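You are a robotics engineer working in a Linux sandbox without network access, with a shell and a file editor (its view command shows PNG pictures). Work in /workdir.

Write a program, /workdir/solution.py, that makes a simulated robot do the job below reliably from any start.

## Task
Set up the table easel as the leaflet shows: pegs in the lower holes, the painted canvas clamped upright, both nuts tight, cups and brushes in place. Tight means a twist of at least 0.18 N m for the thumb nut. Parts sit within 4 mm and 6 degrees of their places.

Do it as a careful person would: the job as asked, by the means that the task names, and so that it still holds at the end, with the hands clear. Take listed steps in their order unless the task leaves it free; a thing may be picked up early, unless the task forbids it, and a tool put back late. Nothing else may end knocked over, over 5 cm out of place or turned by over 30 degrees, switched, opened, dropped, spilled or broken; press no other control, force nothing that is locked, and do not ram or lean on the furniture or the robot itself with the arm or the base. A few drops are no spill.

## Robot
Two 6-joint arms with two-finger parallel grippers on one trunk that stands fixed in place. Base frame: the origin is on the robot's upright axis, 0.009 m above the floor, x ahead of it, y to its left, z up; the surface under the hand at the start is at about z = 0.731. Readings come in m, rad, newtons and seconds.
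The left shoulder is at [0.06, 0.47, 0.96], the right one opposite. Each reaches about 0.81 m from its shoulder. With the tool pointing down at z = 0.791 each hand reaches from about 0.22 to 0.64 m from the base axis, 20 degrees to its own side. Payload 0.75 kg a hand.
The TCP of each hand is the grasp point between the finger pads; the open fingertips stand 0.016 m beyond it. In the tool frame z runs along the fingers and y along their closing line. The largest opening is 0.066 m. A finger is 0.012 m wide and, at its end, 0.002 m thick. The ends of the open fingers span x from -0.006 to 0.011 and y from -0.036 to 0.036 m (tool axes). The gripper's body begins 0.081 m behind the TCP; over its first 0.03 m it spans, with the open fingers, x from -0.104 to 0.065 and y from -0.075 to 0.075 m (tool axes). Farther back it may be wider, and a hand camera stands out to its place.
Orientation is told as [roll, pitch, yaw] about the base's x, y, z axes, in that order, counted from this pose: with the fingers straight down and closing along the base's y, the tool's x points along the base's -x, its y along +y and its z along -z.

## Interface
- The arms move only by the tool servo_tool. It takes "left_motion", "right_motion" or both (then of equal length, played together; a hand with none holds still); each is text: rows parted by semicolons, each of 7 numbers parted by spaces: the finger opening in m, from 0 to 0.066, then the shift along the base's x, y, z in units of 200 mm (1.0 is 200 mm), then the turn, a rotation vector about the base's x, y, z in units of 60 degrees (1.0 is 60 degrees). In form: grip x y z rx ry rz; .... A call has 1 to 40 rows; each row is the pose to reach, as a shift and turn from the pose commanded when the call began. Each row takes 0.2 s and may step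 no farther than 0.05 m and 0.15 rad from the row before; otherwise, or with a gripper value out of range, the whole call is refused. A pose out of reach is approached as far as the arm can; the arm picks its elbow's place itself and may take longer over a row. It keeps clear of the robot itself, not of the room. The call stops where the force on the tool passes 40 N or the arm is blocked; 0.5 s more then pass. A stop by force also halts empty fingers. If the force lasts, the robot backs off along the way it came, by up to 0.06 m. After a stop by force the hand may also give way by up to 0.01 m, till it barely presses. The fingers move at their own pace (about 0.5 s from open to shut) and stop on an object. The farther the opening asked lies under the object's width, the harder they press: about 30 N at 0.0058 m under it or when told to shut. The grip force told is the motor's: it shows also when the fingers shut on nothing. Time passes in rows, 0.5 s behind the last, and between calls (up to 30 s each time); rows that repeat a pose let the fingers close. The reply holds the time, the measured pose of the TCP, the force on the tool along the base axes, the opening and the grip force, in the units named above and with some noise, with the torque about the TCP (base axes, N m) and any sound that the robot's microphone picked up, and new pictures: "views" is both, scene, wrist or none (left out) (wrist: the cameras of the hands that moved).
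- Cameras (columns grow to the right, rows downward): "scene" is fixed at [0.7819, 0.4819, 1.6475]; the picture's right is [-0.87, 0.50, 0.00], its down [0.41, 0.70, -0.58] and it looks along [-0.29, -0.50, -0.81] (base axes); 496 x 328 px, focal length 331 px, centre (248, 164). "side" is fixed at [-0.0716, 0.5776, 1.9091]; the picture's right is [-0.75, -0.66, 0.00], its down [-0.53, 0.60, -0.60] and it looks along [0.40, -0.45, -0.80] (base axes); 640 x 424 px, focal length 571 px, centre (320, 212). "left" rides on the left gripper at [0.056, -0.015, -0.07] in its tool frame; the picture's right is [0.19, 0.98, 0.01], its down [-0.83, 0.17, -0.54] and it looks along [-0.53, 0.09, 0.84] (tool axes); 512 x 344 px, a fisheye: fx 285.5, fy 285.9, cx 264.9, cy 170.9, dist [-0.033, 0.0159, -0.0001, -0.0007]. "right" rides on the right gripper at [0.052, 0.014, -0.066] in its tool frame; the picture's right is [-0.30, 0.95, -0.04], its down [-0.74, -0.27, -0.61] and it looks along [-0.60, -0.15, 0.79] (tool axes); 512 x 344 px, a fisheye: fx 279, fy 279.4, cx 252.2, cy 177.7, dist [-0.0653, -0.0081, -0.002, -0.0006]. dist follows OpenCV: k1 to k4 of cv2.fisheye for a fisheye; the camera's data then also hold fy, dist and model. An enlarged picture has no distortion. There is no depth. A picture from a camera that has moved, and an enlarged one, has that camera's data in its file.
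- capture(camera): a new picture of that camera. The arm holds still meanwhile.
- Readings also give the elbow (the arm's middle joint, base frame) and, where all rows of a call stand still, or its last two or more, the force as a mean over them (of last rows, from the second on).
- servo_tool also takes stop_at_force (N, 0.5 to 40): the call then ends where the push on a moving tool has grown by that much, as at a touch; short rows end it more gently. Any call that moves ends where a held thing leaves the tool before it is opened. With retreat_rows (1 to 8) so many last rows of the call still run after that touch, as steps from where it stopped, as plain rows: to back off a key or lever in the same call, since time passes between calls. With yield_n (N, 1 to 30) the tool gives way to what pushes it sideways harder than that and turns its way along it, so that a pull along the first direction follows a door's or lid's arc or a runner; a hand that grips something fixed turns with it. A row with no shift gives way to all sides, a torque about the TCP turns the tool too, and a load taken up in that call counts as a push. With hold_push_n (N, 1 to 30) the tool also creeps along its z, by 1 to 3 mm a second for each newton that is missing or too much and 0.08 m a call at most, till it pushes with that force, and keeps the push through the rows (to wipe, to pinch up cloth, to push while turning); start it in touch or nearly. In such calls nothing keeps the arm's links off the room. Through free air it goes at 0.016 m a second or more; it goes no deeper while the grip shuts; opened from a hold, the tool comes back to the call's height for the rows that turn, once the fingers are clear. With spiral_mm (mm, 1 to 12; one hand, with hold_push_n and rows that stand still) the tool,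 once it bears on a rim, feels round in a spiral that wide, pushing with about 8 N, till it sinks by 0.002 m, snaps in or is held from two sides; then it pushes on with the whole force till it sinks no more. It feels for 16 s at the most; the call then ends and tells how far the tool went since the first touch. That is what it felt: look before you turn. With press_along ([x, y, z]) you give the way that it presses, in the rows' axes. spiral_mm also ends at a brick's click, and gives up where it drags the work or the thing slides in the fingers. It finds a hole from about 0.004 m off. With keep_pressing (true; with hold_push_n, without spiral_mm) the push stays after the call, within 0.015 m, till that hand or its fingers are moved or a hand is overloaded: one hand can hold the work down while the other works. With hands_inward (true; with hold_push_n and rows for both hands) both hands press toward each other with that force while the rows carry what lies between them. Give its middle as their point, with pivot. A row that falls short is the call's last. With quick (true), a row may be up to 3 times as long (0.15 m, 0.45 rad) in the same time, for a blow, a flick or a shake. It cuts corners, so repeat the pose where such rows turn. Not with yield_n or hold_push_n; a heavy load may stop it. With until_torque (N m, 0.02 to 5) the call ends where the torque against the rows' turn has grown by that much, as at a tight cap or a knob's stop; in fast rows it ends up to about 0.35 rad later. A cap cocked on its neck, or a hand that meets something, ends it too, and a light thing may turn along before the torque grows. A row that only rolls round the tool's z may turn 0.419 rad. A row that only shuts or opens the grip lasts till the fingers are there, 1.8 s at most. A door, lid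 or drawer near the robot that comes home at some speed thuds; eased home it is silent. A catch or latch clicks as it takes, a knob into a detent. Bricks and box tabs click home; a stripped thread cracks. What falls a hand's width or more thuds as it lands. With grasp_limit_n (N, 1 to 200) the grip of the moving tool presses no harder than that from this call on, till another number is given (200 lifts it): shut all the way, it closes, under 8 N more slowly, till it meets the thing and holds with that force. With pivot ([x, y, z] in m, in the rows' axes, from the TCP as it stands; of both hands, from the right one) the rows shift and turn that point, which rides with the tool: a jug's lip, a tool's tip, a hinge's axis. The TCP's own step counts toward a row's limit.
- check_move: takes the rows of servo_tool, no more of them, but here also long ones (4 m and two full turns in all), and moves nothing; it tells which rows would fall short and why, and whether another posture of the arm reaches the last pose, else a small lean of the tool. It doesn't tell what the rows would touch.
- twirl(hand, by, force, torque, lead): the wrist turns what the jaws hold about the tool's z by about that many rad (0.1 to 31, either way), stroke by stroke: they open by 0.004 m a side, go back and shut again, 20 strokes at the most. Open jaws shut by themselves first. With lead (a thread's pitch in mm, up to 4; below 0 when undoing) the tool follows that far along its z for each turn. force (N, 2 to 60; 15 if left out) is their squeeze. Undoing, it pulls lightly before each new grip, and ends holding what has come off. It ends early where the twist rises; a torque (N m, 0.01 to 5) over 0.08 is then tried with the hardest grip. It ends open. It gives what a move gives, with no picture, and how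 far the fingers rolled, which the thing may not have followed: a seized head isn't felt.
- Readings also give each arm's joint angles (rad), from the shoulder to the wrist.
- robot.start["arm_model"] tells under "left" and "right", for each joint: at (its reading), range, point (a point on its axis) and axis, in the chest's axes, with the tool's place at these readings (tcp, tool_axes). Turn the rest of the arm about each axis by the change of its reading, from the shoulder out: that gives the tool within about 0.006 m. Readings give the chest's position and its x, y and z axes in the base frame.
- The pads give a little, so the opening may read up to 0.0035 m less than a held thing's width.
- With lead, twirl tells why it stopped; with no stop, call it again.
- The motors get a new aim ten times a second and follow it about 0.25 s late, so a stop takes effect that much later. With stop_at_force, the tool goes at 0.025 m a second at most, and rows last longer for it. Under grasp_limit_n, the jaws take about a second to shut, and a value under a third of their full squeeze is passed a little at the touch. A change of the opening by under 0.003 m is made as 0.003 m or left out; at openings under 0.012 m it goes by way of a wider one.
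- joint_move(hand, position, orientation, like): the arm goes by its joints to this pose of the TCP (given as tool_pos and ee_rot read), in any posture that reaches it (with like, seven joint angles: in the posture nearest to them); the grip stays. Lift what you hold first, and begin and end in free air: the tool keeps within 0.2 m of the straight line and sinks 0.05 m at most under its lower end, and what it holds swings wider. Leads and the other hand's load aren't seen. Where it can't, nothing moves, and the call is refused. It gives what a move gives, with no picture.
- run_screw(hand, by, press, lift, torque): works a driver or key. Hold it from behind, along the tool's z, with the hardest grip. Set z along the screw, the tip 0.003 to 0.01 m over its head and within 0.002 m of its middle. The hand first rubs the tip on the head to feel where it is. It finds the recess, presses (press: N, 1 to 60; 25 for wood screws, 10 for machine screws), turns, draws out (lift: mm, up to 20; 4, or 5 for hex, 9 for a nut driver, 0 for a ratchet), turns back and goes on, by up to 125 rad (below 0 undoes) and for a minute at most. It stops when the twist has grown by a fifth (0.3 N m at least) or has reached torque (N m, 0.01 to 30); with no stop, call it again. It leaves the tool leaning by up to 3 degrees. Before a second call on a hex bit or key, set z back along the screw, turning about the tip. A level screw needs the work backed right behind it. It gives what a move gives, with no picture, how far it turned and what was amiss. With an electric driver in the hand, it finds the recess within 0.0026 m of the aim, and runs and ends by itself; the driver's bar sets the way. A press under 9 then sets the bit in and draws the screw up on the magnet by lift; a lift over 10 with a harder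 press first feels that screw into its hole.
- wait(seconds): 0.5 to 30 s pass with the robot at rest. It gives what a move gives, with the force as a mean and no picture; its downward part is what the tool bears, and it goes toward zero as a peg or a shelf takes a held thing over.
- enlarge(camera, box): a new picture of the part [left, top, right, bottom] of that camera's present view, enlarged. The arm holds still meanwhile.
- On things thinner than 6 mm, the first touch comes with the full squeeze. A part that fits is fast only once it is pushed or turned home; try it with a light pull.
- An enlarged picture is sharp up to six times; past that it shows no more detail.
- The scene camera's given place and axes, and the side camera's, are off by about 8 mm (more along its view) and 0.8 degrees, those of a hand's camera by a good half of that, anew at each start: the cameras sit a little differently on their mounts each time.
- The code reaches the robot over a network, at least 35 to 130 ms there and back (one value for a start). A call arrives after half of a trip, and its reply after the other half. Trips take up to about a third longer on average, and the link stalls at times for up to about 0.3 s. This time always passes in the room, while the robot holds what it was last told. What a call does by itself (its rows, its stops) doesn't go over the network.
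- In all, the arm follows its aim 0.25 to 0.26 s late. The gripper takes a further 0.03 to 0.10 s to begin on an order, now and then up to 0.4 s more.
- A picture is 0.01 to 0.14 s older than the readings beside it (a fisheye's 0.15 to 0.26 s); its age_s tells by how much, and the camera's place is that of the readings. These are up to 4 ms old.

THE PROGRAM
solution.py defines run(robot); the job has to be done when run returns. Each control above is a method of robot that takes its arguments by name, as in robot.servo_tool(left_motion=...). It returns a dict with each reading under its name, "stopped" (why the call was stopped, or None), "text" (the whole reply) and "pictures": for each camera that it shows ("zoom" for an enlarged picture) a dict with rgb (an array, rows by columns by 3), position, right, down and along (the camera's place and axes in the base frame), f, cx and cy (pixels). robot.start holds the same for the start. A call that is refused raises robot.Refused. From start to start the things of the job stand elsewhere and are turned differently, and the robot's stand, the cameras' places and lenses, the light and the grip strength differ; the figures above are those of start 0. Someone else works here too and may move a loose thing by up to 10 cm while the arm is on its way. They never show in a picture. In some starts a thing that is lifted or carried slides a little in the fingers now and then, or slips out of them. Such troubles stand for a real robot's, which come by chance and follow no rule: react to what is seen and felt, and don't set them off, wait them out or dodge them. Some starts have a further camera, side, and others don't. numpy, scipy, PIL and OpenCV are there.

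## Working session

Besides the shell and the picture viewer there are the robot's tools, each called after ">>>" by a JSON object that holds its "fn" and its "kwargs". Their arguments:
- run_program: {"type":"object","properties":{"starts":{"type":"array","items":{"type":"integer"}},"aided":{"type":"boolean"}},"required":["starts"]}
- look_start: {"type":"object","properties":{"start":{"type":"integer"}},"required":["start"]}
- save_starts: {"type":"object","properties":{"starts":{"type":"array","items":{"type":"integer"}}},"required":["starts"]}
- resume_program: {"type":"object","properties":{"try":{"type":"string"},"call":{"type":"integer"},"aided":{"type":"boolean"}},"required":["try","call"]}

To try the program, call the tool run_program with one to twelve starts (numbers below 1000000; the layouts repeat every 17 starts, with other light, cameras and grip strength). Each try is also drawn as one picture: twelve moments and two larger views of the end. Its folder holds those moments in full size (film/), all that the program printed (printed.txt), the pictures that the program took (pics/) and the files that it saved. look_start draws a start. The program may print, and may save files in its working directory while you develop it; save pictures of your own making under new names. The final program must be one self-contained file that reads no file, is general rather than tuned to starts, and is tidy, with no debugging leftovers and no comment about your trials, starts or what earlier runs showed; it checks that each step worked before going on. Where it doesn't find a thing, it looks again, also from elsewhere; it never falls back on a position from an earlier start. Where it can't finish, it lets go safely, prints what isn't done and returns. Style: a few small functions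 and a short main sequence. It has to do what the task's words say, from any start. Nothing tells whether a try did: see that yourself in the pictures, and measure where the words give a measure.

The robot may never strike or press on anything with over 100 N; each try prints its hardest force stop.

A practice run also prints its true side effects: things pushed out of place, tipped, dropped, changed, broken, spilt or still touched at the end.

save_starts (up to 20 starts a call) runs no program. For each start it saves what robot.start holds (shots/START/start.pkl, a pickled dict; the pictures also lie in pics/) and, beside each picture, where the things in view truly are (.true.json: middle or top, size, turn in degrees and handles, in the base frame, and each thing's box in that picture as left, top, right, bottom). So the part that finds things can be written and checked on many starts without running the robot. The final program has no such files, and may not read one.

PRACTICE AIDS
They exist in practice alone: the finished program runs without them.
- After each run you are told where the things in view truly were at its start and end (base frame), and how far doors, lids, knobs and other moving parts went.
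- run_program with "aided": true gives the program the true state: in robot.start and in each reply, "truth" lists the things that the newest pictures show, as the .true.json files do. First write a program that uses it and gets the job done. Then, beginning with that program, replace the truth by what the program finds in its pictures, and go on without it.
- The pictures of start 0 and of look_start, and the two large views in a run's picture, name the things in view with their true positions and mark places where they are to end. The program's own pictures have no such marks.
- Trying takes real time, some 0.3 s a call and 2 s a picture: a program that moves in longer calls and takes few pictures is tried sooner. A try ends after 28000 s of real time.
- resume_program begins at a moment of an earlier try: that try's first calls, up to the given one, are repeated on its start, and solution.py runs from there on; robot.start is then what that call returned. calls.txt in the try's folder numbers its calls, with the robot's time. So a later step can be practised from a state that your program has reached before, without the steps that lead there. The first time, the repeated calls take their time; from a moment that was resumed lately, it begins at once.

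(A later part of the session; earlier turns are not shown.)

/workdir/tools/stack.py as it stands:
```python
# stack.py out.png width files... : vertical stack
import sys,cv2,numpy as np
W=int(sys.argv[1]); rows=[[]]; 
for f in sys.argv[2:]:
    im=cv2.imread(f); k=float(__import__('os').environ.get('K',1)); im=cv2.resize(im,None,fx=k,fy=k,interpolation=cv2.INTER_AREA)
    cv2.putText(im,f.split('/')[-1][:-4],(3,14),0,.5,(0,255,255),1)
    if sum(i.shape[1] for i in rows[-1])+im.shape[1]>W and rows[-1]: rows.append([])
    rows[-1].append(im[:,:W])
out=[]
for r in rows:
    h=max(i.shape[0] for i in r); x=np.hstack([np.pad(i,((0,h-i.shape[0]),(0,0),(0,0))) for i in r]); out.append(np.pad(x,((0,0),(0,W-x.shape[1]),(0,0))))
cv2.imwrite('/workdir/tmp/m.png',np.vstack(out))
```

```bash
cd /workdir && cat src/hh_touch.py; sed -n 1,232p src/h_skills.py
```

```text
# ---------------------------------------------------------------- pressing with the fingertips

def touches(arm, spot, way, obstacles, slant_cost=0.3):
    """The cost of bringing shut fingertips along a way to a spot, and the tool's poses before and on it.

    The spot is a pose: the fingertips' edge lies along its x, and the fingers may slant away from its z."""
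    slants, flips = np.mgrid[-60:61:3, 0:360:180].reshape(2, -1) * DEG
    tools = spot @ hinge(2, 90 * DEG) @ hinge(1, slants) @ hinge(2, flips - 90 * DEG) @ pose(-FINGERTIP.mean(0))
    series = np.stack([pose(-way * 0.018) @ tools @ STAND_OFF, pose(-way * 0.018) @ tools, tools], 1)
    costs = strain(arm, series, obstacles, 0) + slant_cost * slants ** 2
    return costs.min(), series[costs.argmin(), 1:]


def touch(bench, arm, before, on):
    """Shut the fingers and bring them to a part."""
    way = unit(on[:3, 3] - before[:3, 3])
    bench.park(bench.other(arm))
    arm.grip(0)
    bench.go(arm, arm.solve(before))
    arm.settle(shifted(before, way * 4 * MM), way, PAD, 0.8 * MM, tries=4)
    arm.slide(on, 0.003)


def draw_back(arm, before):
    arm.relax()
    arm.slide(before)
    arm.slide(before @ STAND_OFF)
    arm.opening = WIDE_OPEN / 2


def nudge(bench, spots, way, obstacles):
    """Push along a way as far as one of the spots (the best come first), if a hand can do that."""
    options = [(rank, *touches(arm, spot, way, obstacles, 3), arm) for rank, spot in enumerate(spots) for arm in bench.arms]
    _, cost, (before, on), arm = min(options, key=lambda option: option[0] + option[1])
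    if np.isfinite(cost):
        touch(bench, arm, before, on)
        draw_back(arm, before)
        bench.find_base(arm)


def press(arm, way):
    """Go on from a touch with a light force. Tells whether the fingers come to bear on something."""
    arm.bear(way * 1.8, carry(arm.pose, PAD))
    for _ in range(4):
        start = arm.pose
        arm.slide(shifted(start, way * 1.5 * MM), 0.003)
        if twist_to(start, arm.pose)[:3] @ way < 1.2 * MM:
            return True
    return False


@contextlib.contextmanager
def ledge_steadied(bench, arm, busy):
    """Keep the fingertips on the ledge's front edge, clear of the busy spheres. If it tips back, it works the pegs out."""
    ledge = bench.fitted("ledge")
    obstacles = bench.round_about(ledge, bench.fitted("canvas"))
    obstacles.spheres = busy
    _, across, up = (ledge.pose[:3, :3] @ turn(X * 12 * DEG)).T
    end = np.sign(carry(inverse(ledge.pose), arm.shoulder)[0])
    for inward in (0, 4 * MM):
        spot = carry(ledge.pose, (LIP_END - X * inward) * (end, 1, 1))
        cost, (before, on) = touches(arm, pose(spot, facing(-up, across)), -up, obstacles)
        if np.isfinite(cost):
            touch(bench, arm, before, on)
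            try:
                if press(arm, -ledge.pose[:3, 2]):
                    return (yield)
            finally:
                draw_back(arm, before)
    raise Trouble("no hand can steady the ledge")


def sticks_out(view, peg, by=4 * MM):
    """Whether a view shows the colour of a peg's head so far in front of its place under the ledge."""
    tint = sorted([*peg.colours, peg.shape.tint], key=tuple)[len(peg.colours) * 3 // 4]
    points = carry(peg.seat.pose, round_point(PEG_RIM + Z * by, 0.7 * MM))
    return (likeness(colours_at([view], points), tint) > 0.62).sum() > len(points) / 2


def secure_peg(bench, peg):
    """If a peg has worked out, push its drooping head up and in. Tells whether it is in."""
    for tries_left in (3, 2, 1, 0):
        home = peg.seat.pose
        view = bench.look(bench.arm_for(peg), carry(home, round_point(PEG_RIM + Z * 2 * MM, 2 * MM)), [peg])
        if not (tries_left and sticks_out(view, peg, 2.5 * MM)):
            return not sticks_out(view, peg)
        spots = [home @ mm(0, -1.5, 30, turn(-X * dip * DEG) @ facing(-Z, Y)) @ mm(-8, 0, 0) for dip in range(24, 49, 8)]
        nudge(bench, spots, home[:3, :3] @ unit(0.3 * Y - Z), bench.round_about(peg, bench.fitted("ledge")))


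def edge_shift(bench, view, part):
    """How far along its x a part's plumb edges lie from where they are expected in a view."""
    covers = [(thing.shape, thing.pose) for thing in bench.things if thing is not part]
    point, tangent = seen_edges(view, part.shape, part.pose, covers)[:2]
    point, shifts = point[abs(tangent[:, 2]) > 0.9], np.arange(-20, 20, 0.5) * MM
    if len(point) < 10:
        return np.nan
    tones = sample(view.blurred(2.5), view.pixels(carry(part.pose, point + shifts[:, None, None] * X)))
    return shifts[norm(np.gradient(np.log(tones + 12), axis=0)).sum(1).argmax()]


def canvas_offset(bench, canvas):
    """How far the canvas lies from the middle of the ledge, as seen at both of its side edges."""
    views, canvas.local = [], canvas.seat.local
    for x in (-CANVAS_EDGE, -CANVAS_EDGE, CANVAS_EDGE, CANVAS_EDGE):
        edge = slab(Z * 0.025, Z * 0.07, canvas.pose @ mm(x, 0, 0))
        points = np.vstack([edge.corners(0.005), edge.corners(0.025)])
        views.append(bench.look(bench.arm_for(edge), points, [canvas], [canvas] + views[-1:]))
    offset = np.nanmedian([edge_shift(bench, view, canvas) for view in views])
    if np.isnan(offset):
        raise Trouble("the canvas is not to be seen")
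    canvas.pose = canvas.pose @ pose(X * offset)
    return offset


def centre_canvas(bench, canvas):
    """The canvas may wander along the ledge as the nuts are turned. Push it back by its edge."""
    stops, side = {way: way * (CANVAS_EDGE + 1) * MM for way in (-1, 0, 1)}, 0      # where a push from each side is to end
    for _ in range(7):
        offset = canvas_offset(bench, canvas)
        if abs(offset) < 2 * MM:
            return
        stops[side] -= 0.7 * offset
        side = np.sign(offset)
        spot = canvas.seat.pose @ pose((stops[side], 0, 0.05), facing(-side * X, Y))
        nudge(bench, [spot], spot[:3, 2], bench.round_about(canvas))
    raise Trouble("the canvas does not stay in the middle")


# ---------------------------------------------------------------- handling

IN_HAND = [0.003, 0.001, 0.003, 0.003, 0.15, 0.003]
SHIFT_ONLY = [0.002] * 3 + [0.002] * 3
GRIP_FORCE = {"cup": 15, "canvas": 25}
LOOSE_GRIP = 7                  # a tighter one may wedge an upright in its holder
SIDEWAYS = [mm(size, 0, 0) for size in (6, -6, 13, -13)]
SLIDES = SIDEWAYS + [mm(0, 0, size) for size in (6, -6, 13, -13)]
PROBES = {"upright": 2, "canvas": 2, "peg": 4}      # tries at a seat before looking anew: these parts may swivel in the fingers
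LEAD_INS = {"cross rail": 34, "ledge": 34, "clamp": 40}         # these are not pressed before they are past the shoulders
PUSH = 0.06                     # how far a part is swept at a time
EMPTY = 3 * MM                  # shut fingers that are nearer than this hold nothing


def round_point(centre, radius):
    return centre + np.vstack([np.eye(3), -np.eye(3)]) * radius


def update(bench, part, views, spread, passable=1, **options):
    """Fit a part anew. It stays as it was known if the views show next to nothing of it, or give a passable fit only."""
    fit = bench.refit(part, views, spread, **options)
    if fit.support > 0.5:
        part.pose = fit.pose
    elif fit.count > 25 and fit.merit < passable:
        raise Trouble(f"the {part.name} is not where it should be")


def search_hold(bench, part):
    """Look at the whole of a held part, in case that it has slid or swivelled far in the fingers."""
    pad = inverse(part.local) @ pose(PAD)
    swivels = pad @ hinge(1, np.arange(-36, 37, 9) * DEG) @ inverse(pad)
    drops = np.arange(-0.009, min(part.shape.rows[:, 2].max() - pad[2, 3], 0.07), 0.009)
    views = bench.look_twice(bench.other(part.holder), np.vstack([part.corners(margin) for margin in (0, 0.005, 0.035)]), [part])
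    fit = bench.refit(part, views, np.multiply(IN_HAND, (4, 1, 4, 1, 2, 1)), part.pose @ pad, 8 * MM,
                      slides=[swivel @ pose(-Z * drop) for swivel in swivels for drop in drops])
    if fit.support > 0.6:
        part.pose = fit.pose


def update_hold(bench, part, views):
    """See how a part sits in the fingers, in which it may have slid. If that stays unclear, lay it down to take it anew."""
    arm = part.holder
    check_hold(arm, part)
    if part.failures > 1 and part.name not in SMALL:
        search_hold(bench, part)
    try:
        update(bench, part, views + [arm.picture()], IN_HAND, about=arm.pose @ pose(PAD), tries=24, slides=SLIDES)
    except Trouble:
        if part.failures > 1:
            lay_down(bench, arm, part)
            part.tumbled = True
        raise


def holds(arm, width):
    return width - 0.005 < arm.reading("width") < width + 0.01


def take(bench, arm, part, grip, at):
    """Close the fingers on a part. at is the pose that it has in this grip."""
    turned = inverse(part.pose) @ at
    arm.opening = grip.opening
    if part.holder not in bench.arms:
        bench.park(bench.other(arm))
    bench.go(arm, arm.solve(at @ grip.tool @ STAND_OFF))
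    update(bench, part, [bench.zoom(arm, part.corners(0.012))], [0.002] * 3 + [0.012] * 3, passable=0.44, tries=4)
    shift = carry(inverse(at @ grip.tool) @ part.pose @ turned @ grip.tool, PAD) - PAD
    goal = at @ grip.tool @ pose(np.clip(shift / MM, (-1.5, -3, -1), (1.5, 3, 1)) * MM)
    arm.slide(shifted(goal @ pose(-Z * 0.004), Z * MM))
    arm.settle(goal, goal[:3, 2], PAD, 0.8 * MM, tries=4)
    giver, force = part.holder, GRIP_FORCE.get(part.name, 200)
    arm.grip(0, grasp_limit_n=LOOSE_GRIP if part.name == "upright" and not giver else force)
    if not holds(arm, grip.width) or not (giver in bench.arms or lift(arm, shifted(goal, part.way_out()), force)):
        let_go(arm, grip.opening)
        raise Trouble(f"the fingers did not get the {part.name}")
    part.holder, part.local, part.seat = arm, inverse(grip.tool), None
    if giver in bench.arms:
        let_go(giver)
        bench.park(giver)
    check_hold(arm, part)


def lift(arm, goal, force):
    """Tells whether what the hand holds came free."""
    arm.slide(goal)
    arm.grip(0, grasp_limit_n=force)
    return norm(twist_to(arm.pose, goal)[:3]) < 0.015


def let_go(arm, opening=None):
    arm.relax()
    arm.grip(opening or min(float(arm.reading("width")) + RELEASE + 1 * MM, WIDE_OPEN))
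    arm.slide(arm.pose @ STAND_OFF)


def empty_handed(arm):
    return arm.opening > 0 or arm.reading("width") < EMPTY


def check_hold(arm, part):
    if empty_handed(arm):
        raise Trouble(f"the {part.name} has slipped from the fingers")


def line_up(bench, arm, part, seat, at):
    """Bring the part before its seat, and let the other hand's camera measure the one against the other."""
    other = bench.other(arm)
    at = inverse(bench.base.pose) @ at
    bench.find_base(other)
    at = bench.base.pose @ at
    bench.park(other)
    poised = shifted(at, seat.pose[:3, :3] @ seat.hover)
    bench.go(arm, arm.solve(poised @ inverse(part.local)))
    mouth = seat.pose @ pose(Z * (seat.depth + 0.008))
    points = np.vstack([round_point(carry(mouth, (x, 0, 0)), 0.028) for x in ((-0.06, 0.06) if part.name in RAILS + ("canvas",) else (0,))])
    views = bench.look_twice(other, points, [part] + [thing for thing in bench.things if thing.name == seat.mark_name])
    update_hold(bench, part, views)
    slip = twist_to(poised, part.pose)
    if abs(slip[:3] @ seat.pose[:3, 2]) > 0.012 or norm(np.cross(slip[3:], seat.pose[:3, 2])) > 8 * DEG:
        raise Trouble(f"the {part.name} has moved too far in the fingers for this plan")
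    views.append(bench.zoom(arm, points))
    bench.register(views, seat, part)
    update(bench, part, views, SHIFT_ONLY, reach=3 * MM)
    bench.park(other)
    return at


class Descent:
    """A held part's way into its seat. Places are told in the seat's axes, from where the part is to end."""

    def __init__(self, arm, part, seat, at):
        self.arm, self.part, self.seat, self.at = arm, part, seat, at
        self.axes, self.width = seat.pose[:3, :3], arm.reading("width")

    @property
    def place(self):
        return (self.part.pose[:3, 3] - self.at[:3, 3]) @ self.axes

    @property
    def entered(self):
        return self.seat.depth - self.place[2]

    def tool(self, aside, height):
        return shifted(self.at, self.axes @ np.r_[aside, height]) @ inverse(self.part.local)

    def move(self, aside, height, force=0, step=0.004):
        self.arm.bear(-self.axes[:, 2] * force, self.part.pose[:3, 3])
        self.arm.slide(self.tool(aside, height), step)
        if not holds(self.arm, self.width):     # the fingers may have slid off onto something else
            let_go(self.arm)
        check_hold(self.arm, self.part)
        return self.place[2]

    def poise(self, aside, height):
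        """Tells whether the part got there unhindered."""
        self.move(aside, height + 4 * MM)
        self.arm.settle(self.tool(aside, height), -self.axes[:, 2], self.part.local[:3, 3], 0.45 * self.seat.play)
        return self.place[2] < height + 3 * MM

    def sink(self, aside, force=0):
        """Go down in stages for as long as the part follows. Tells whether it got to the bottom."""
        while self.place[2] > -1 * MM:
            before = self.place[2]
            stage = 0.016 if 0.02 < before < self.seat.depth - 0.03 else 0.007
            height = np.clip(before - stage, -4 * MM, self.seat.depth - 4 * MM)
            if before - self.move(aside, height, force) < 2 * MM or self.entered < 1.5 * MM:
                break
        return self.place[2] < min(3 * MM, 1.5 * MM + self.seat.depth / 4) or not self.seat.depth

    def run(self):
        """Where the part catches, lift it a little and try to one side."""
        height = self.seat.depth
        for aside in search_pattern(self.seat.play, PROBES.get(self.part.name, 7), 137 * self.part.failures):
            if not self.poise(aside, height + 3 * MM) and self.seat.depth:
                break
            for force in self.seat.forces:
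                if self.sink(aside, force):
                    return
                if self.entered < LEAD_INS.get(self.part.name, 5) * MM:
                    break
            height = self.place[2] if self.entered > 5 * MM else self.seat.depth
        self.move(self.place[:2], self.seat.depth + 5 * MM, step=0.01)
        self.move(self.seat.hover[:2], self.seat.hover[2])
        raise Trouble(f"the {self.part.name} sticks")


def search_pattern(step, count, start=0):
    """Places in a plane: the middle, then round it."""
    angles = (start + np.array([0, 120, 240, 180, 300, 60][:count - 1])) * DEG
    return np.vstack([(0, 0), step * np.c_[np.cos(angles), np.sin(angles)]])


def set_down(bench, arm, part, seat, at):
    if seat.depth:
        at = line_up(bench, arm, part, seat, at)
    else:
        bench.go(arm, arm.solve(shifted(at, seat.hover) @ inverse(part.local)))
    Descent(arm, part, seat, at).run()
    part.holder, part.local, part.seat = seat.holder, seat.local, seat
    let_go(arm)


def misplacement(bench, arm, part, seat):
    """How far the part is seen to lie from its seat, in the seat's axes."""
    guesses = dict(slides=SIDEWAYS) if part.fitted else dict(slides=SLIDES, tries=16)
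    for enough in (0.66, 0.58, 0.5):
        views = bench.look_twice(arm, part.corners(0.018), [part])
        bench.register(views, seat, part)
        fit = bench.refit(part, views, LOOSE, **guesses)
        if fit.support > enough:
            part.pose, part.colours = fit.pose, colours_at(views, carry(fit.pose, part.shape.spots))
            return carry(inverse(seat.pose), fit.pose[:3, 3])
        bench.find_base(arm)
    bench.lose(part)
    raise Trouble(f"the {part.name} has not stayed in its place")


def confirm(bench, arm, part, seat):
    """See that the part is in its seat. If it seems not to be, the base may have shifted."""
    for last in (False, True):
        misplacement(bench, arm, part, seat)
        if seat.bears(part):
            part.local = seat.local
            return
        seen = part.pose
        bench.find_base(arm)
        part.pose = seen if last else seat.pose
    raise Trouble(f"the {part.name} does not sit right")
```

```bash
cd /workdir && P=runs/082_start170/pics; K=0.42 python tools/stack.py 1500 $(for n in 495 580 863 867 906 908 923 925 939 941 955 957 972 974 988 990 1005 1007 1021 1023 1088 1091 1095 1099 1104 1107 1110 1114 1156 1159 1190 1192 1304 1306; do echo $P/${n}_zoom.png; done)
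```

```text
(no output)
```

View /workdir/tmp/m.png

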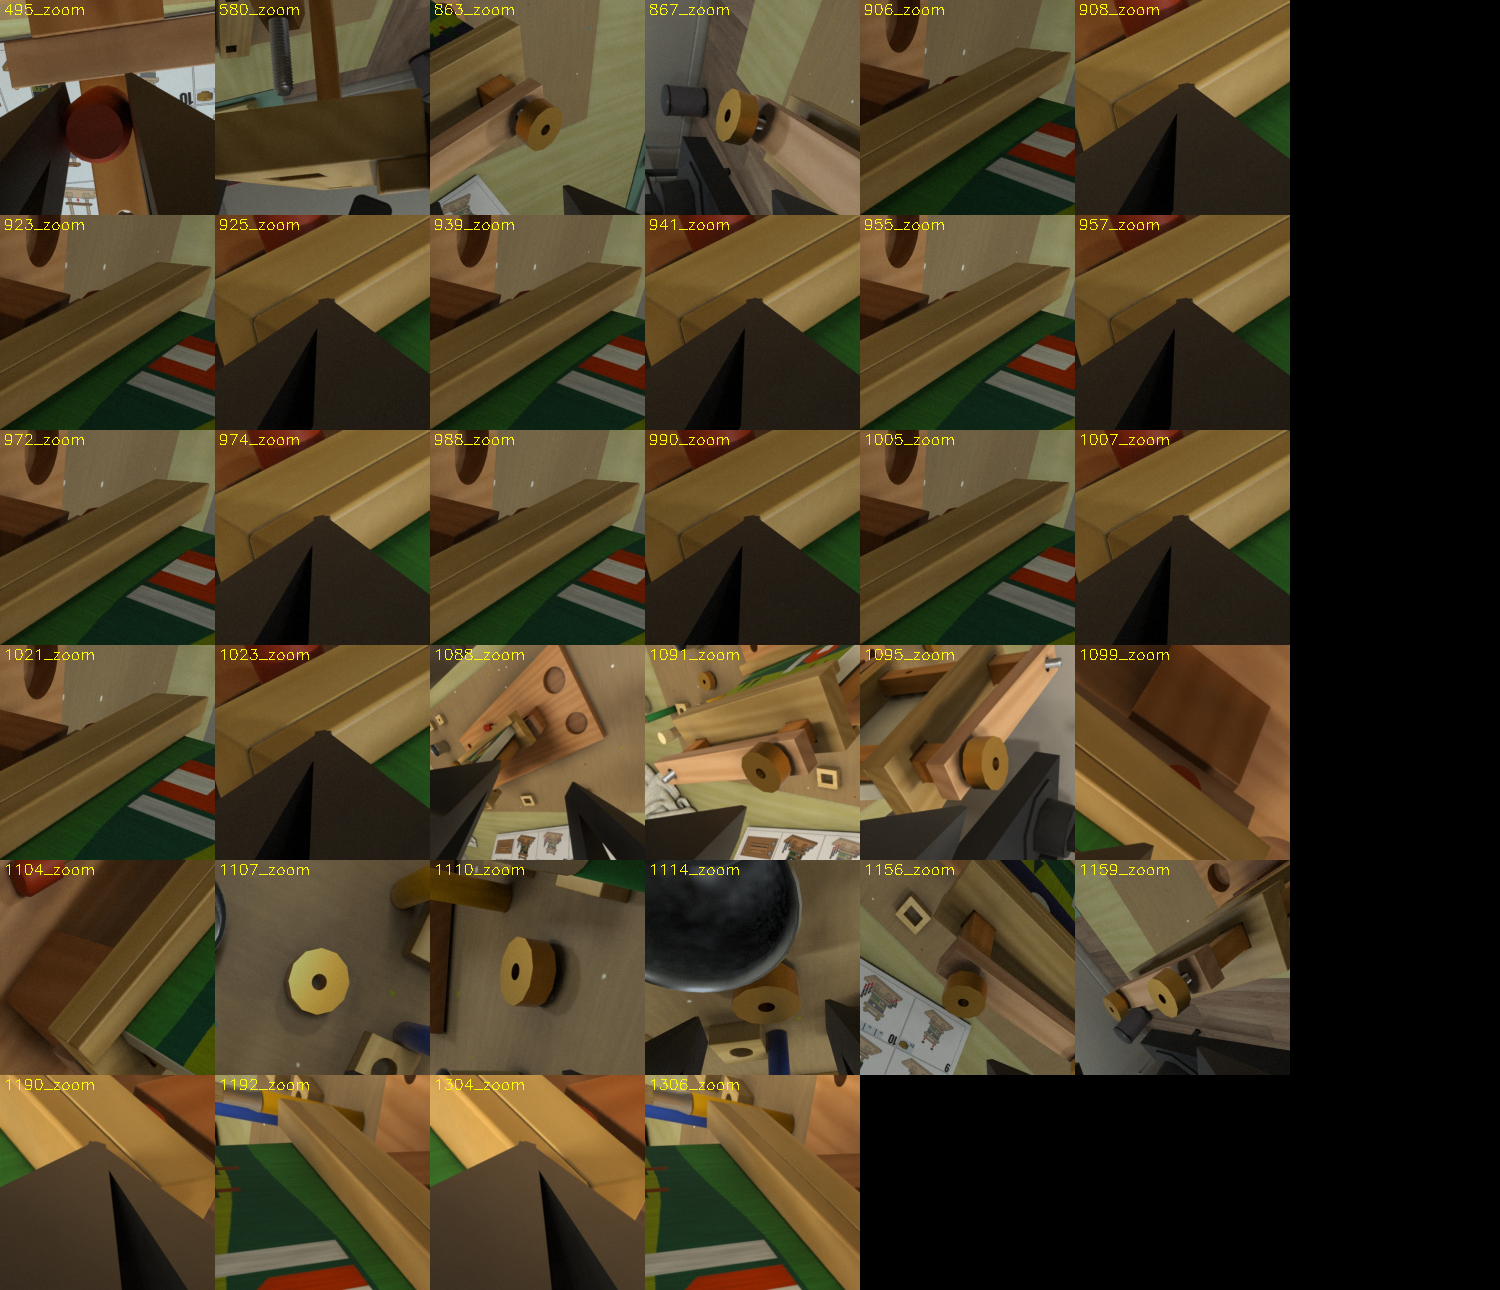

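```bash
cd /workdir && P=runs/082_start170/pics; K=0.48 python tools/stack.py 1500 $(for n in 454 457 480 487 491 495 519 523 555 567 573 576 580 606 611 655 661 665 669 682 685 688 691 694 716 722 725 748 751 776 783 787 805 808 829 836; do echo $P/${n}_zoom.png; done)
```

```text
(no output)
```

View /workdir/tmp/m.png

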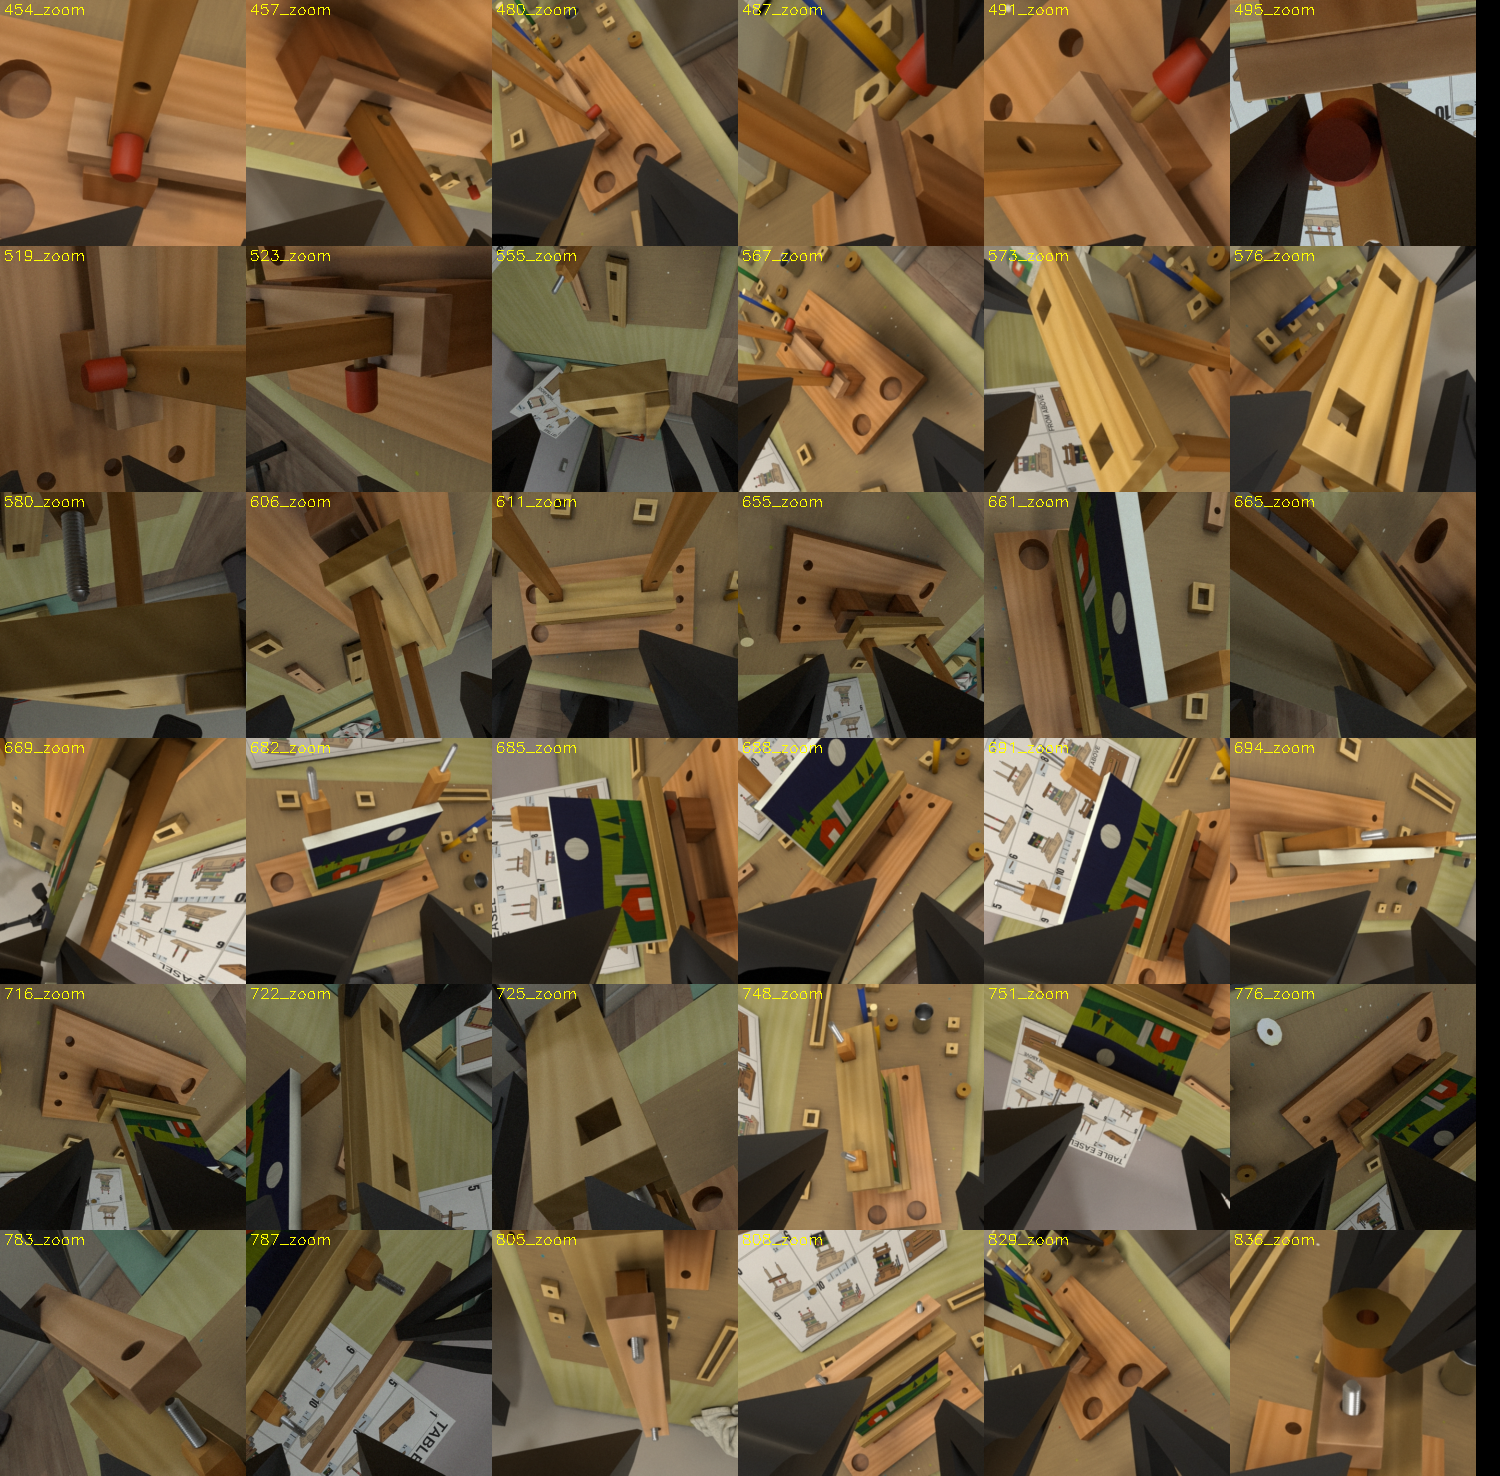

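```bash
cd /workdir && P=runs/082_start170/pics; K=0.95 python tools/stack.py 1500 $(for n in 454 519 523 691 776 829 885 906 908; do echo $P/${n}_zoom.png; done); cat src/b_parts.py; grep -n "class Seat" -A45 src/*.py | cut -d- -f3- | head -120; sed -n 440,500p runs/082_start170/calls.txt | tr '\n' ';'
```

```text
# ---------------------------------------------------------------- the kit (mm)
# A part's frame: x along the easel toward its brush end, y toward its back, z up from the part's foot.

FEET, PLATE, SOCKET_FLOOR, SOCKET_HEIGHT = 1.3, 20.2, 2.6, 38
SOCKETS = [pose(np.array([x, -5.6, PLATE]) * MM, turn(-X * 10 * DEG)) for x in (-60, 60)]
CUP_PLACES = [(-122, -35), (-122, 35)]
BRUSH_PLACES = {"yellow brush": (126, -46), "green brush": (126, 0), "blue brush": (126, 46)}
CUP_DEPTH, BRUSH_DEPTH = 13, 14
PEG_HOLES, SHOULDER, STUD_TIP, CANVAS_EDGE = (59, 99), 212.2, 235, 74.8
LIP_END, PEG_RIM = np.array([(79, -21, 21.4), (0, -7.5, 34)]) * MM
THREAD = 5.5 * MM               # a nut's way from where it is set on to the head rail


def base_shape():
    shape = Shape().block((-148, -75, 0), (148, 75, PLATE), gap=5)
    socket = Shape().prism([(-16.8, -3), (16.8, 3), (16.8, SOCKET_HEIGHT), (-16.8, SOCKET_HEIGHT)], -18.85, 18.85, 3)
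    socket.solid((-18.85, -16.8, 0), (18.85, 16.8, SOCKET_HEIGHT)).slot(0, 0, SOCKET_HEIGHT, 18.2, 14.1)
    for place in SOCKETS:
        shape.join(socket, place)
    for place in CUP_PLACES:
        shape.ring((*place, PLATE), 17.0, dark=True, count=40)
    for place in BRUSH_PLACES.values():
        shape.ring((*place, PLATE), 5.9, dark=True)
    return shape


def upright_shape():
    shape = Shape().block((-8.9, -6.9, 2), (8.9, 6.9, 204.5), 3).rod(SHOULDER, STUD_TIP, 3, gap=1.5)
    shape.solid((-6.6, -4.5, 204.5), (6.6, 4.5, SHOULDER))
    shape.slot(0, 0, SHOULDER, 13.2, 9, dark=False).ring((0, 0, STUD_TIP), 2, wall=True, count=10)
    for height in PEG_HOLES:
        for side in (1, -1):
            shape.ring((0, 6.9 * side, height), 2.9, Y * side, dark=True)
    return shape


def rail_shape(section, solids, holes_at):
    shape = Shape().prism(section, -87.8, 87.8, 3)
    for y0, y1, z0, z1 in solids:
        shape.solid((-87.8, y0, z0), (87.8, y1, z1))
    for x in (-60, 60):
        shape.slot(x, holes_at, solids[0][2], 19.6, 15.6, -Z).slot(x, holes_at, solids[0][3], 19.6, 15.6)
    return shape


def head_rail_shape():
    shape = Shape().block((-77.9, -10.9, 0), (77.9, 10.9, 11.9), 3)
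    for x in (-60, 60):
        shape.ring((x, 0, 0), 4.45, -Z, dark=True).ring((x, 0, 11.9), 4.45, dark=True)
    return shape


def peg_shape():
    shape = Shape().rod(0, 16, 3, gap=1).rod(16, 34, 7, gap=1).coloured((0.55, 0.02), 3, 21, 28)
    return shape.ring((0, 0, 0), 2.5, -Z, True, count=10).ring((0, 0, 16), 7, -Z, True).ring((0, 0, 34), 5.5, Z, True)


def nut_shape():
    corners = [(13.5 * np.cos(angle), 13.5 * np.sin(angle)) for angle in np.arange(12) * 30 * DEG]
    shape = Shape().join(Shape().prism(corners, 4, 15, 4), pose(axes=turn(-Y * 90 * DEG)))
    shape.coloured((0.08, 0.45), 8, 14).ring((0, 0, 0), 3.3, -Z, dark=True)
    return shape.ring((0, 0, 15), 3.3, dark=True).solid((-13.3, -13.3, 0), (13.3, 13.3, 15), (0.7, 0.7, 1))


def cup_shape():
    shape = Shape().rod(0, 38, 16.8).ring((0, 0, 0.7), 16.3, -Z, True, count=40)
    shape.ring((0, 0, 1.3), 15.7, count=40).blunt = 0.8 * MM
    shape.cores = [(flat_pose(0, 0, 19 * MM, angle) @ pose(X * 15.9 * MM), np.array([0.5, 4.5, 19]) * MM)
                   for angle in np.arange(12) * 30 * DEG]
    return shape.ring((0, 0, 38), 17.4, Z, True, count=40).coloured((-0.15, -0.23), 9, 35)


def brush_shape(height, radius, tint):
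    shape = Shape().rod(0, height - 36, 6).rod(height - 29, height - 13, radius).ring((0, 0, 0.5), 5.5, -Z, True)
    shape.ring((0, 0, height - 36), 6, -Z, True).ring((0, 0, height), radius + 0.6, Z, True)
    shape.coloured(tint, 1, *range(21, height - 36, 14))
    return shape.solid((-radius, -radius, height - 36), (radius, radius, height), (0.7, 0.7, 1))


def holders_shape():
    """The square holders that are fixed on the project mat: x away from the robot, z up from its face."""
    shape = Shape()
    for x, ys, half in ((125, (100, -40), (15, 17)), (35, (-210, -275, -340), (14, 14)), (-135, (-200, -255), (11, 11))):
        for y in ys:
            shape.block((*np.subtract((x, y), half), 0), (*np.add((x, y), half), 12), 6)
    return shape


BASE, HOLDERS = base_shape(), holders_shape()
MAT = holders_shape().block((-170, -400, -6), (170, 400, 0), 8).block((121, -358, 0), (149, -192, 12), 10)
SHAPES = {
    "upright": upright_shape(),
    "cross rail": rail_shape([(-14, 0), (14, 0), (14, 13.9), (-14, 13.9)], [(-14, 14, 0, 13.9)], 0),
    "ledge": rail_shape([(-24, 0), (24, 0), (24, 13.9), (-14, 13.9), (-14, 20.8), (-24, 20.8)],
                        [(-24, 24, 0, 13.9), (-24, -14, 0, 20.8)], 10),
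    "clamp": rail_shape([(-22.4, 0), (-16.4, 0), (-16.4, 6), (16.5, 6), (16.5, 0), (22.4, 0), (22.4, 19.9), (-22.4, 19.9)],
                        [(-22.4, 22.4, 6, 19.9), (-22.4, -16.4, 0, 8), (16.5, 22.4, 0, 8)], 6.5),
    "head rail": head_rail_shape(),
    "peg": peg_shape(),
    "canvas": Shape().block((-CANVAS_EDGE, -6, 0), (CANVAS_EDGE, 6, 100), 3).coloured((-0.12, -0.17), (60, 0), 98),
    "nut": nut_shape(),
    "cup": cup_shape(),
    "yellow brush": brush_shape(101, 5, (0.14, 0.55)),
    "green brush": brush_shape(111, 6.5, (-0.5, 0.25)),
    "blue brush": brush_shape(121, 8, (-0.36, -0.52)),
}
src/f_bench.py:24:class Seat(Thing):
    """Where a part goes on the base. It comes down its own z by depth (mm); mark is what it has to meet."""

    def __init__(self, name, base, at, depth, mark=BASE, play=2.5, leans=(0,), aside=0, forces=(0, 10)):
        super().__init__(name, SHAPES[name], at)
        self.holder, self.depth, self.mark, self.play, self.leans = base, depth * MM, mark, play * MM, np.array(leans) * DEG
        self.mark_name, self.forces = "base" if mark is BASE else "upright", forces
        self.seat, self.hover = self, np.array([0, -aside, depth + 14]) * MM
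        self.risk = 4 if name == "peg" and not depth else 2     # of setting a part down here on its way

    def bears(self, part):
        """Whether the part lies in this seat."""
        limits = np.array({"canvas": (3.5, 4.5, 4), "peg": (4.5, 4.5, 2.5)}.get(part.name, (4.5, 4.5, 3.5))) * MM
        there = inverse(self.pose) @ part.pose
        there[2, 3] -= np.clip(there[2, 3], -THREAD * (part.name == "nut"), 0)
        return (abs(there[:3, 3]) < limits).all() and there[2, 2] > np.cos(6 * DEG)


def mm(x, y, z, axes=None):
    return pose(np.array([x, y, z]) * MM, axes)


def leaflet_steps(base):
    feet = [socket @ mm(0, 0, SOCKET_FLOOR) for socket in SOCKETS]
    middle = feet[0] @ mm(60, 0, 0)
    posts = [Shape().join(SHAPES["upright"], foot) for foot in feet]
    both = Shape().join(posts[0], np.eye(4)).join(posts[1], np.eye(4))
    peg = mm(0, 9, PEG_HOLES[0], turn(X * 90 * DEG))
    return [*(Seat("upright", base, foot, 33.7, play=1.4, forces=(0, 10, 22)) for foot in feet),
            Seat("cross rail", base, middle @ mm(0, 0, 35.4), STUD_TIP - 35.4, both),
            *(Seat("peg", base, foot @ peg, 16, post, play=1.4, forces=(0,)) for foot, post in zip(feet, posts)),
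            Seat("ledge", base, middle @ mm(0, -10, 65.5), STUD_TIP - 65.5, both),
            Seat("canvas", base, middle @ mm(0, -15.2, 78.5), 7, both, leans=(2, 6, 10), aside=10, forces=(0,)),
            Seat("clamp", base, middle @ mm(0, -6.5, 172.5), STUD_TIP - 172.5, both),
            Seat("head rail", base, middle @ mm(0, 0, SHOULDER), STUD_TIP - SHOULDER, both),
            *(Seat("nut", base, foot @ mm(0, 0, STUD_TIP - 4), 4, post, play=1.4, forces=(0,)) for foot, post in zip(feet, posts)),
            *(Seat("cup", base, mm(*place, PLATE - CUP_DEPTH), CUP_DEPTH, play=1.4) for place in CUP_PLACES),
            *(Seat(name, base, mm(*place, PLATE - BRUSH_DEPTH), BRUSH_DEPTH, play=1.4) for name, place in BRUSH_PLACES.items())]


class Bench:
    """Both arms and what is known of the things before them."""

    def __init__(self, robot):
        reply = dict(robot.start)
        self.arms = [Arm(robot, name, reply) for name in ("left", "right")]
440 788.6 s servo_tool;441 789.8 s wait;442 789.9 s enlarge;443 795.0 s servo_tool;444 795.8 s servo_tool;445 797.0 s wait;446 797.1 s enlarge;447 798.4 s wait;448 798.5 s capture;449 800.2 s wait;450 800.3 s enlarge;451 805.2 s servo_tool;452 806.0 s servo_tool;453 807.5 s servo_tool;454 808.3 s servo_tool;455 809.2 s joint_move;456 810.1 s servo_tool;457 811.0 s joint_move;458 811.8 s servo_tool;459 812.7 s joint_move;460 813.5 s servo_tool;461 814.4 s joint_move;462 815.3 s servo_tool;463 816.2 s joint_move;464 817.2 s servo_tool;465 818.3 s servo_tool;466 819.4 s servo_tool;467 820.4 s servo_tool;468 821.3 s servo_tool;469 822.1 s servo_tool;470 823.4 s servo_tool;471 824.8 s servo_tool;472 828.7 s servo_tool;473 829.9 s wait;474 830.1 s enlarge;475 834.5 s servo_tool;476 835.6 s wait;477 835.8 s enlarge;478 840.8 s servo_tool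;479 842.9 s servo_tool;480 845.8 s servo_tool;481 846.9 s wait;482 847.0 s enlarge;483 851.9 s servo_tool;484 854.9 s servo_tool;485 856.1 s wait;486 856.2 s enlarge;487 866.8 s servo_tool;488 868.0 s wait;489 868.1 s enlarge;490 869.5 s servo_tool;491 870.3 s servo_tool;492 871.2 s joint_move;493 872.4 s servo_tool;494 873.9 s servo_tool;495 874.9 s servo_tool;496 886.1 s servo_tool;497 888.2 s servo_tool;498 892.5 s servo_tool;499 893.7 s wait;500 893.8 s enlarge;
```

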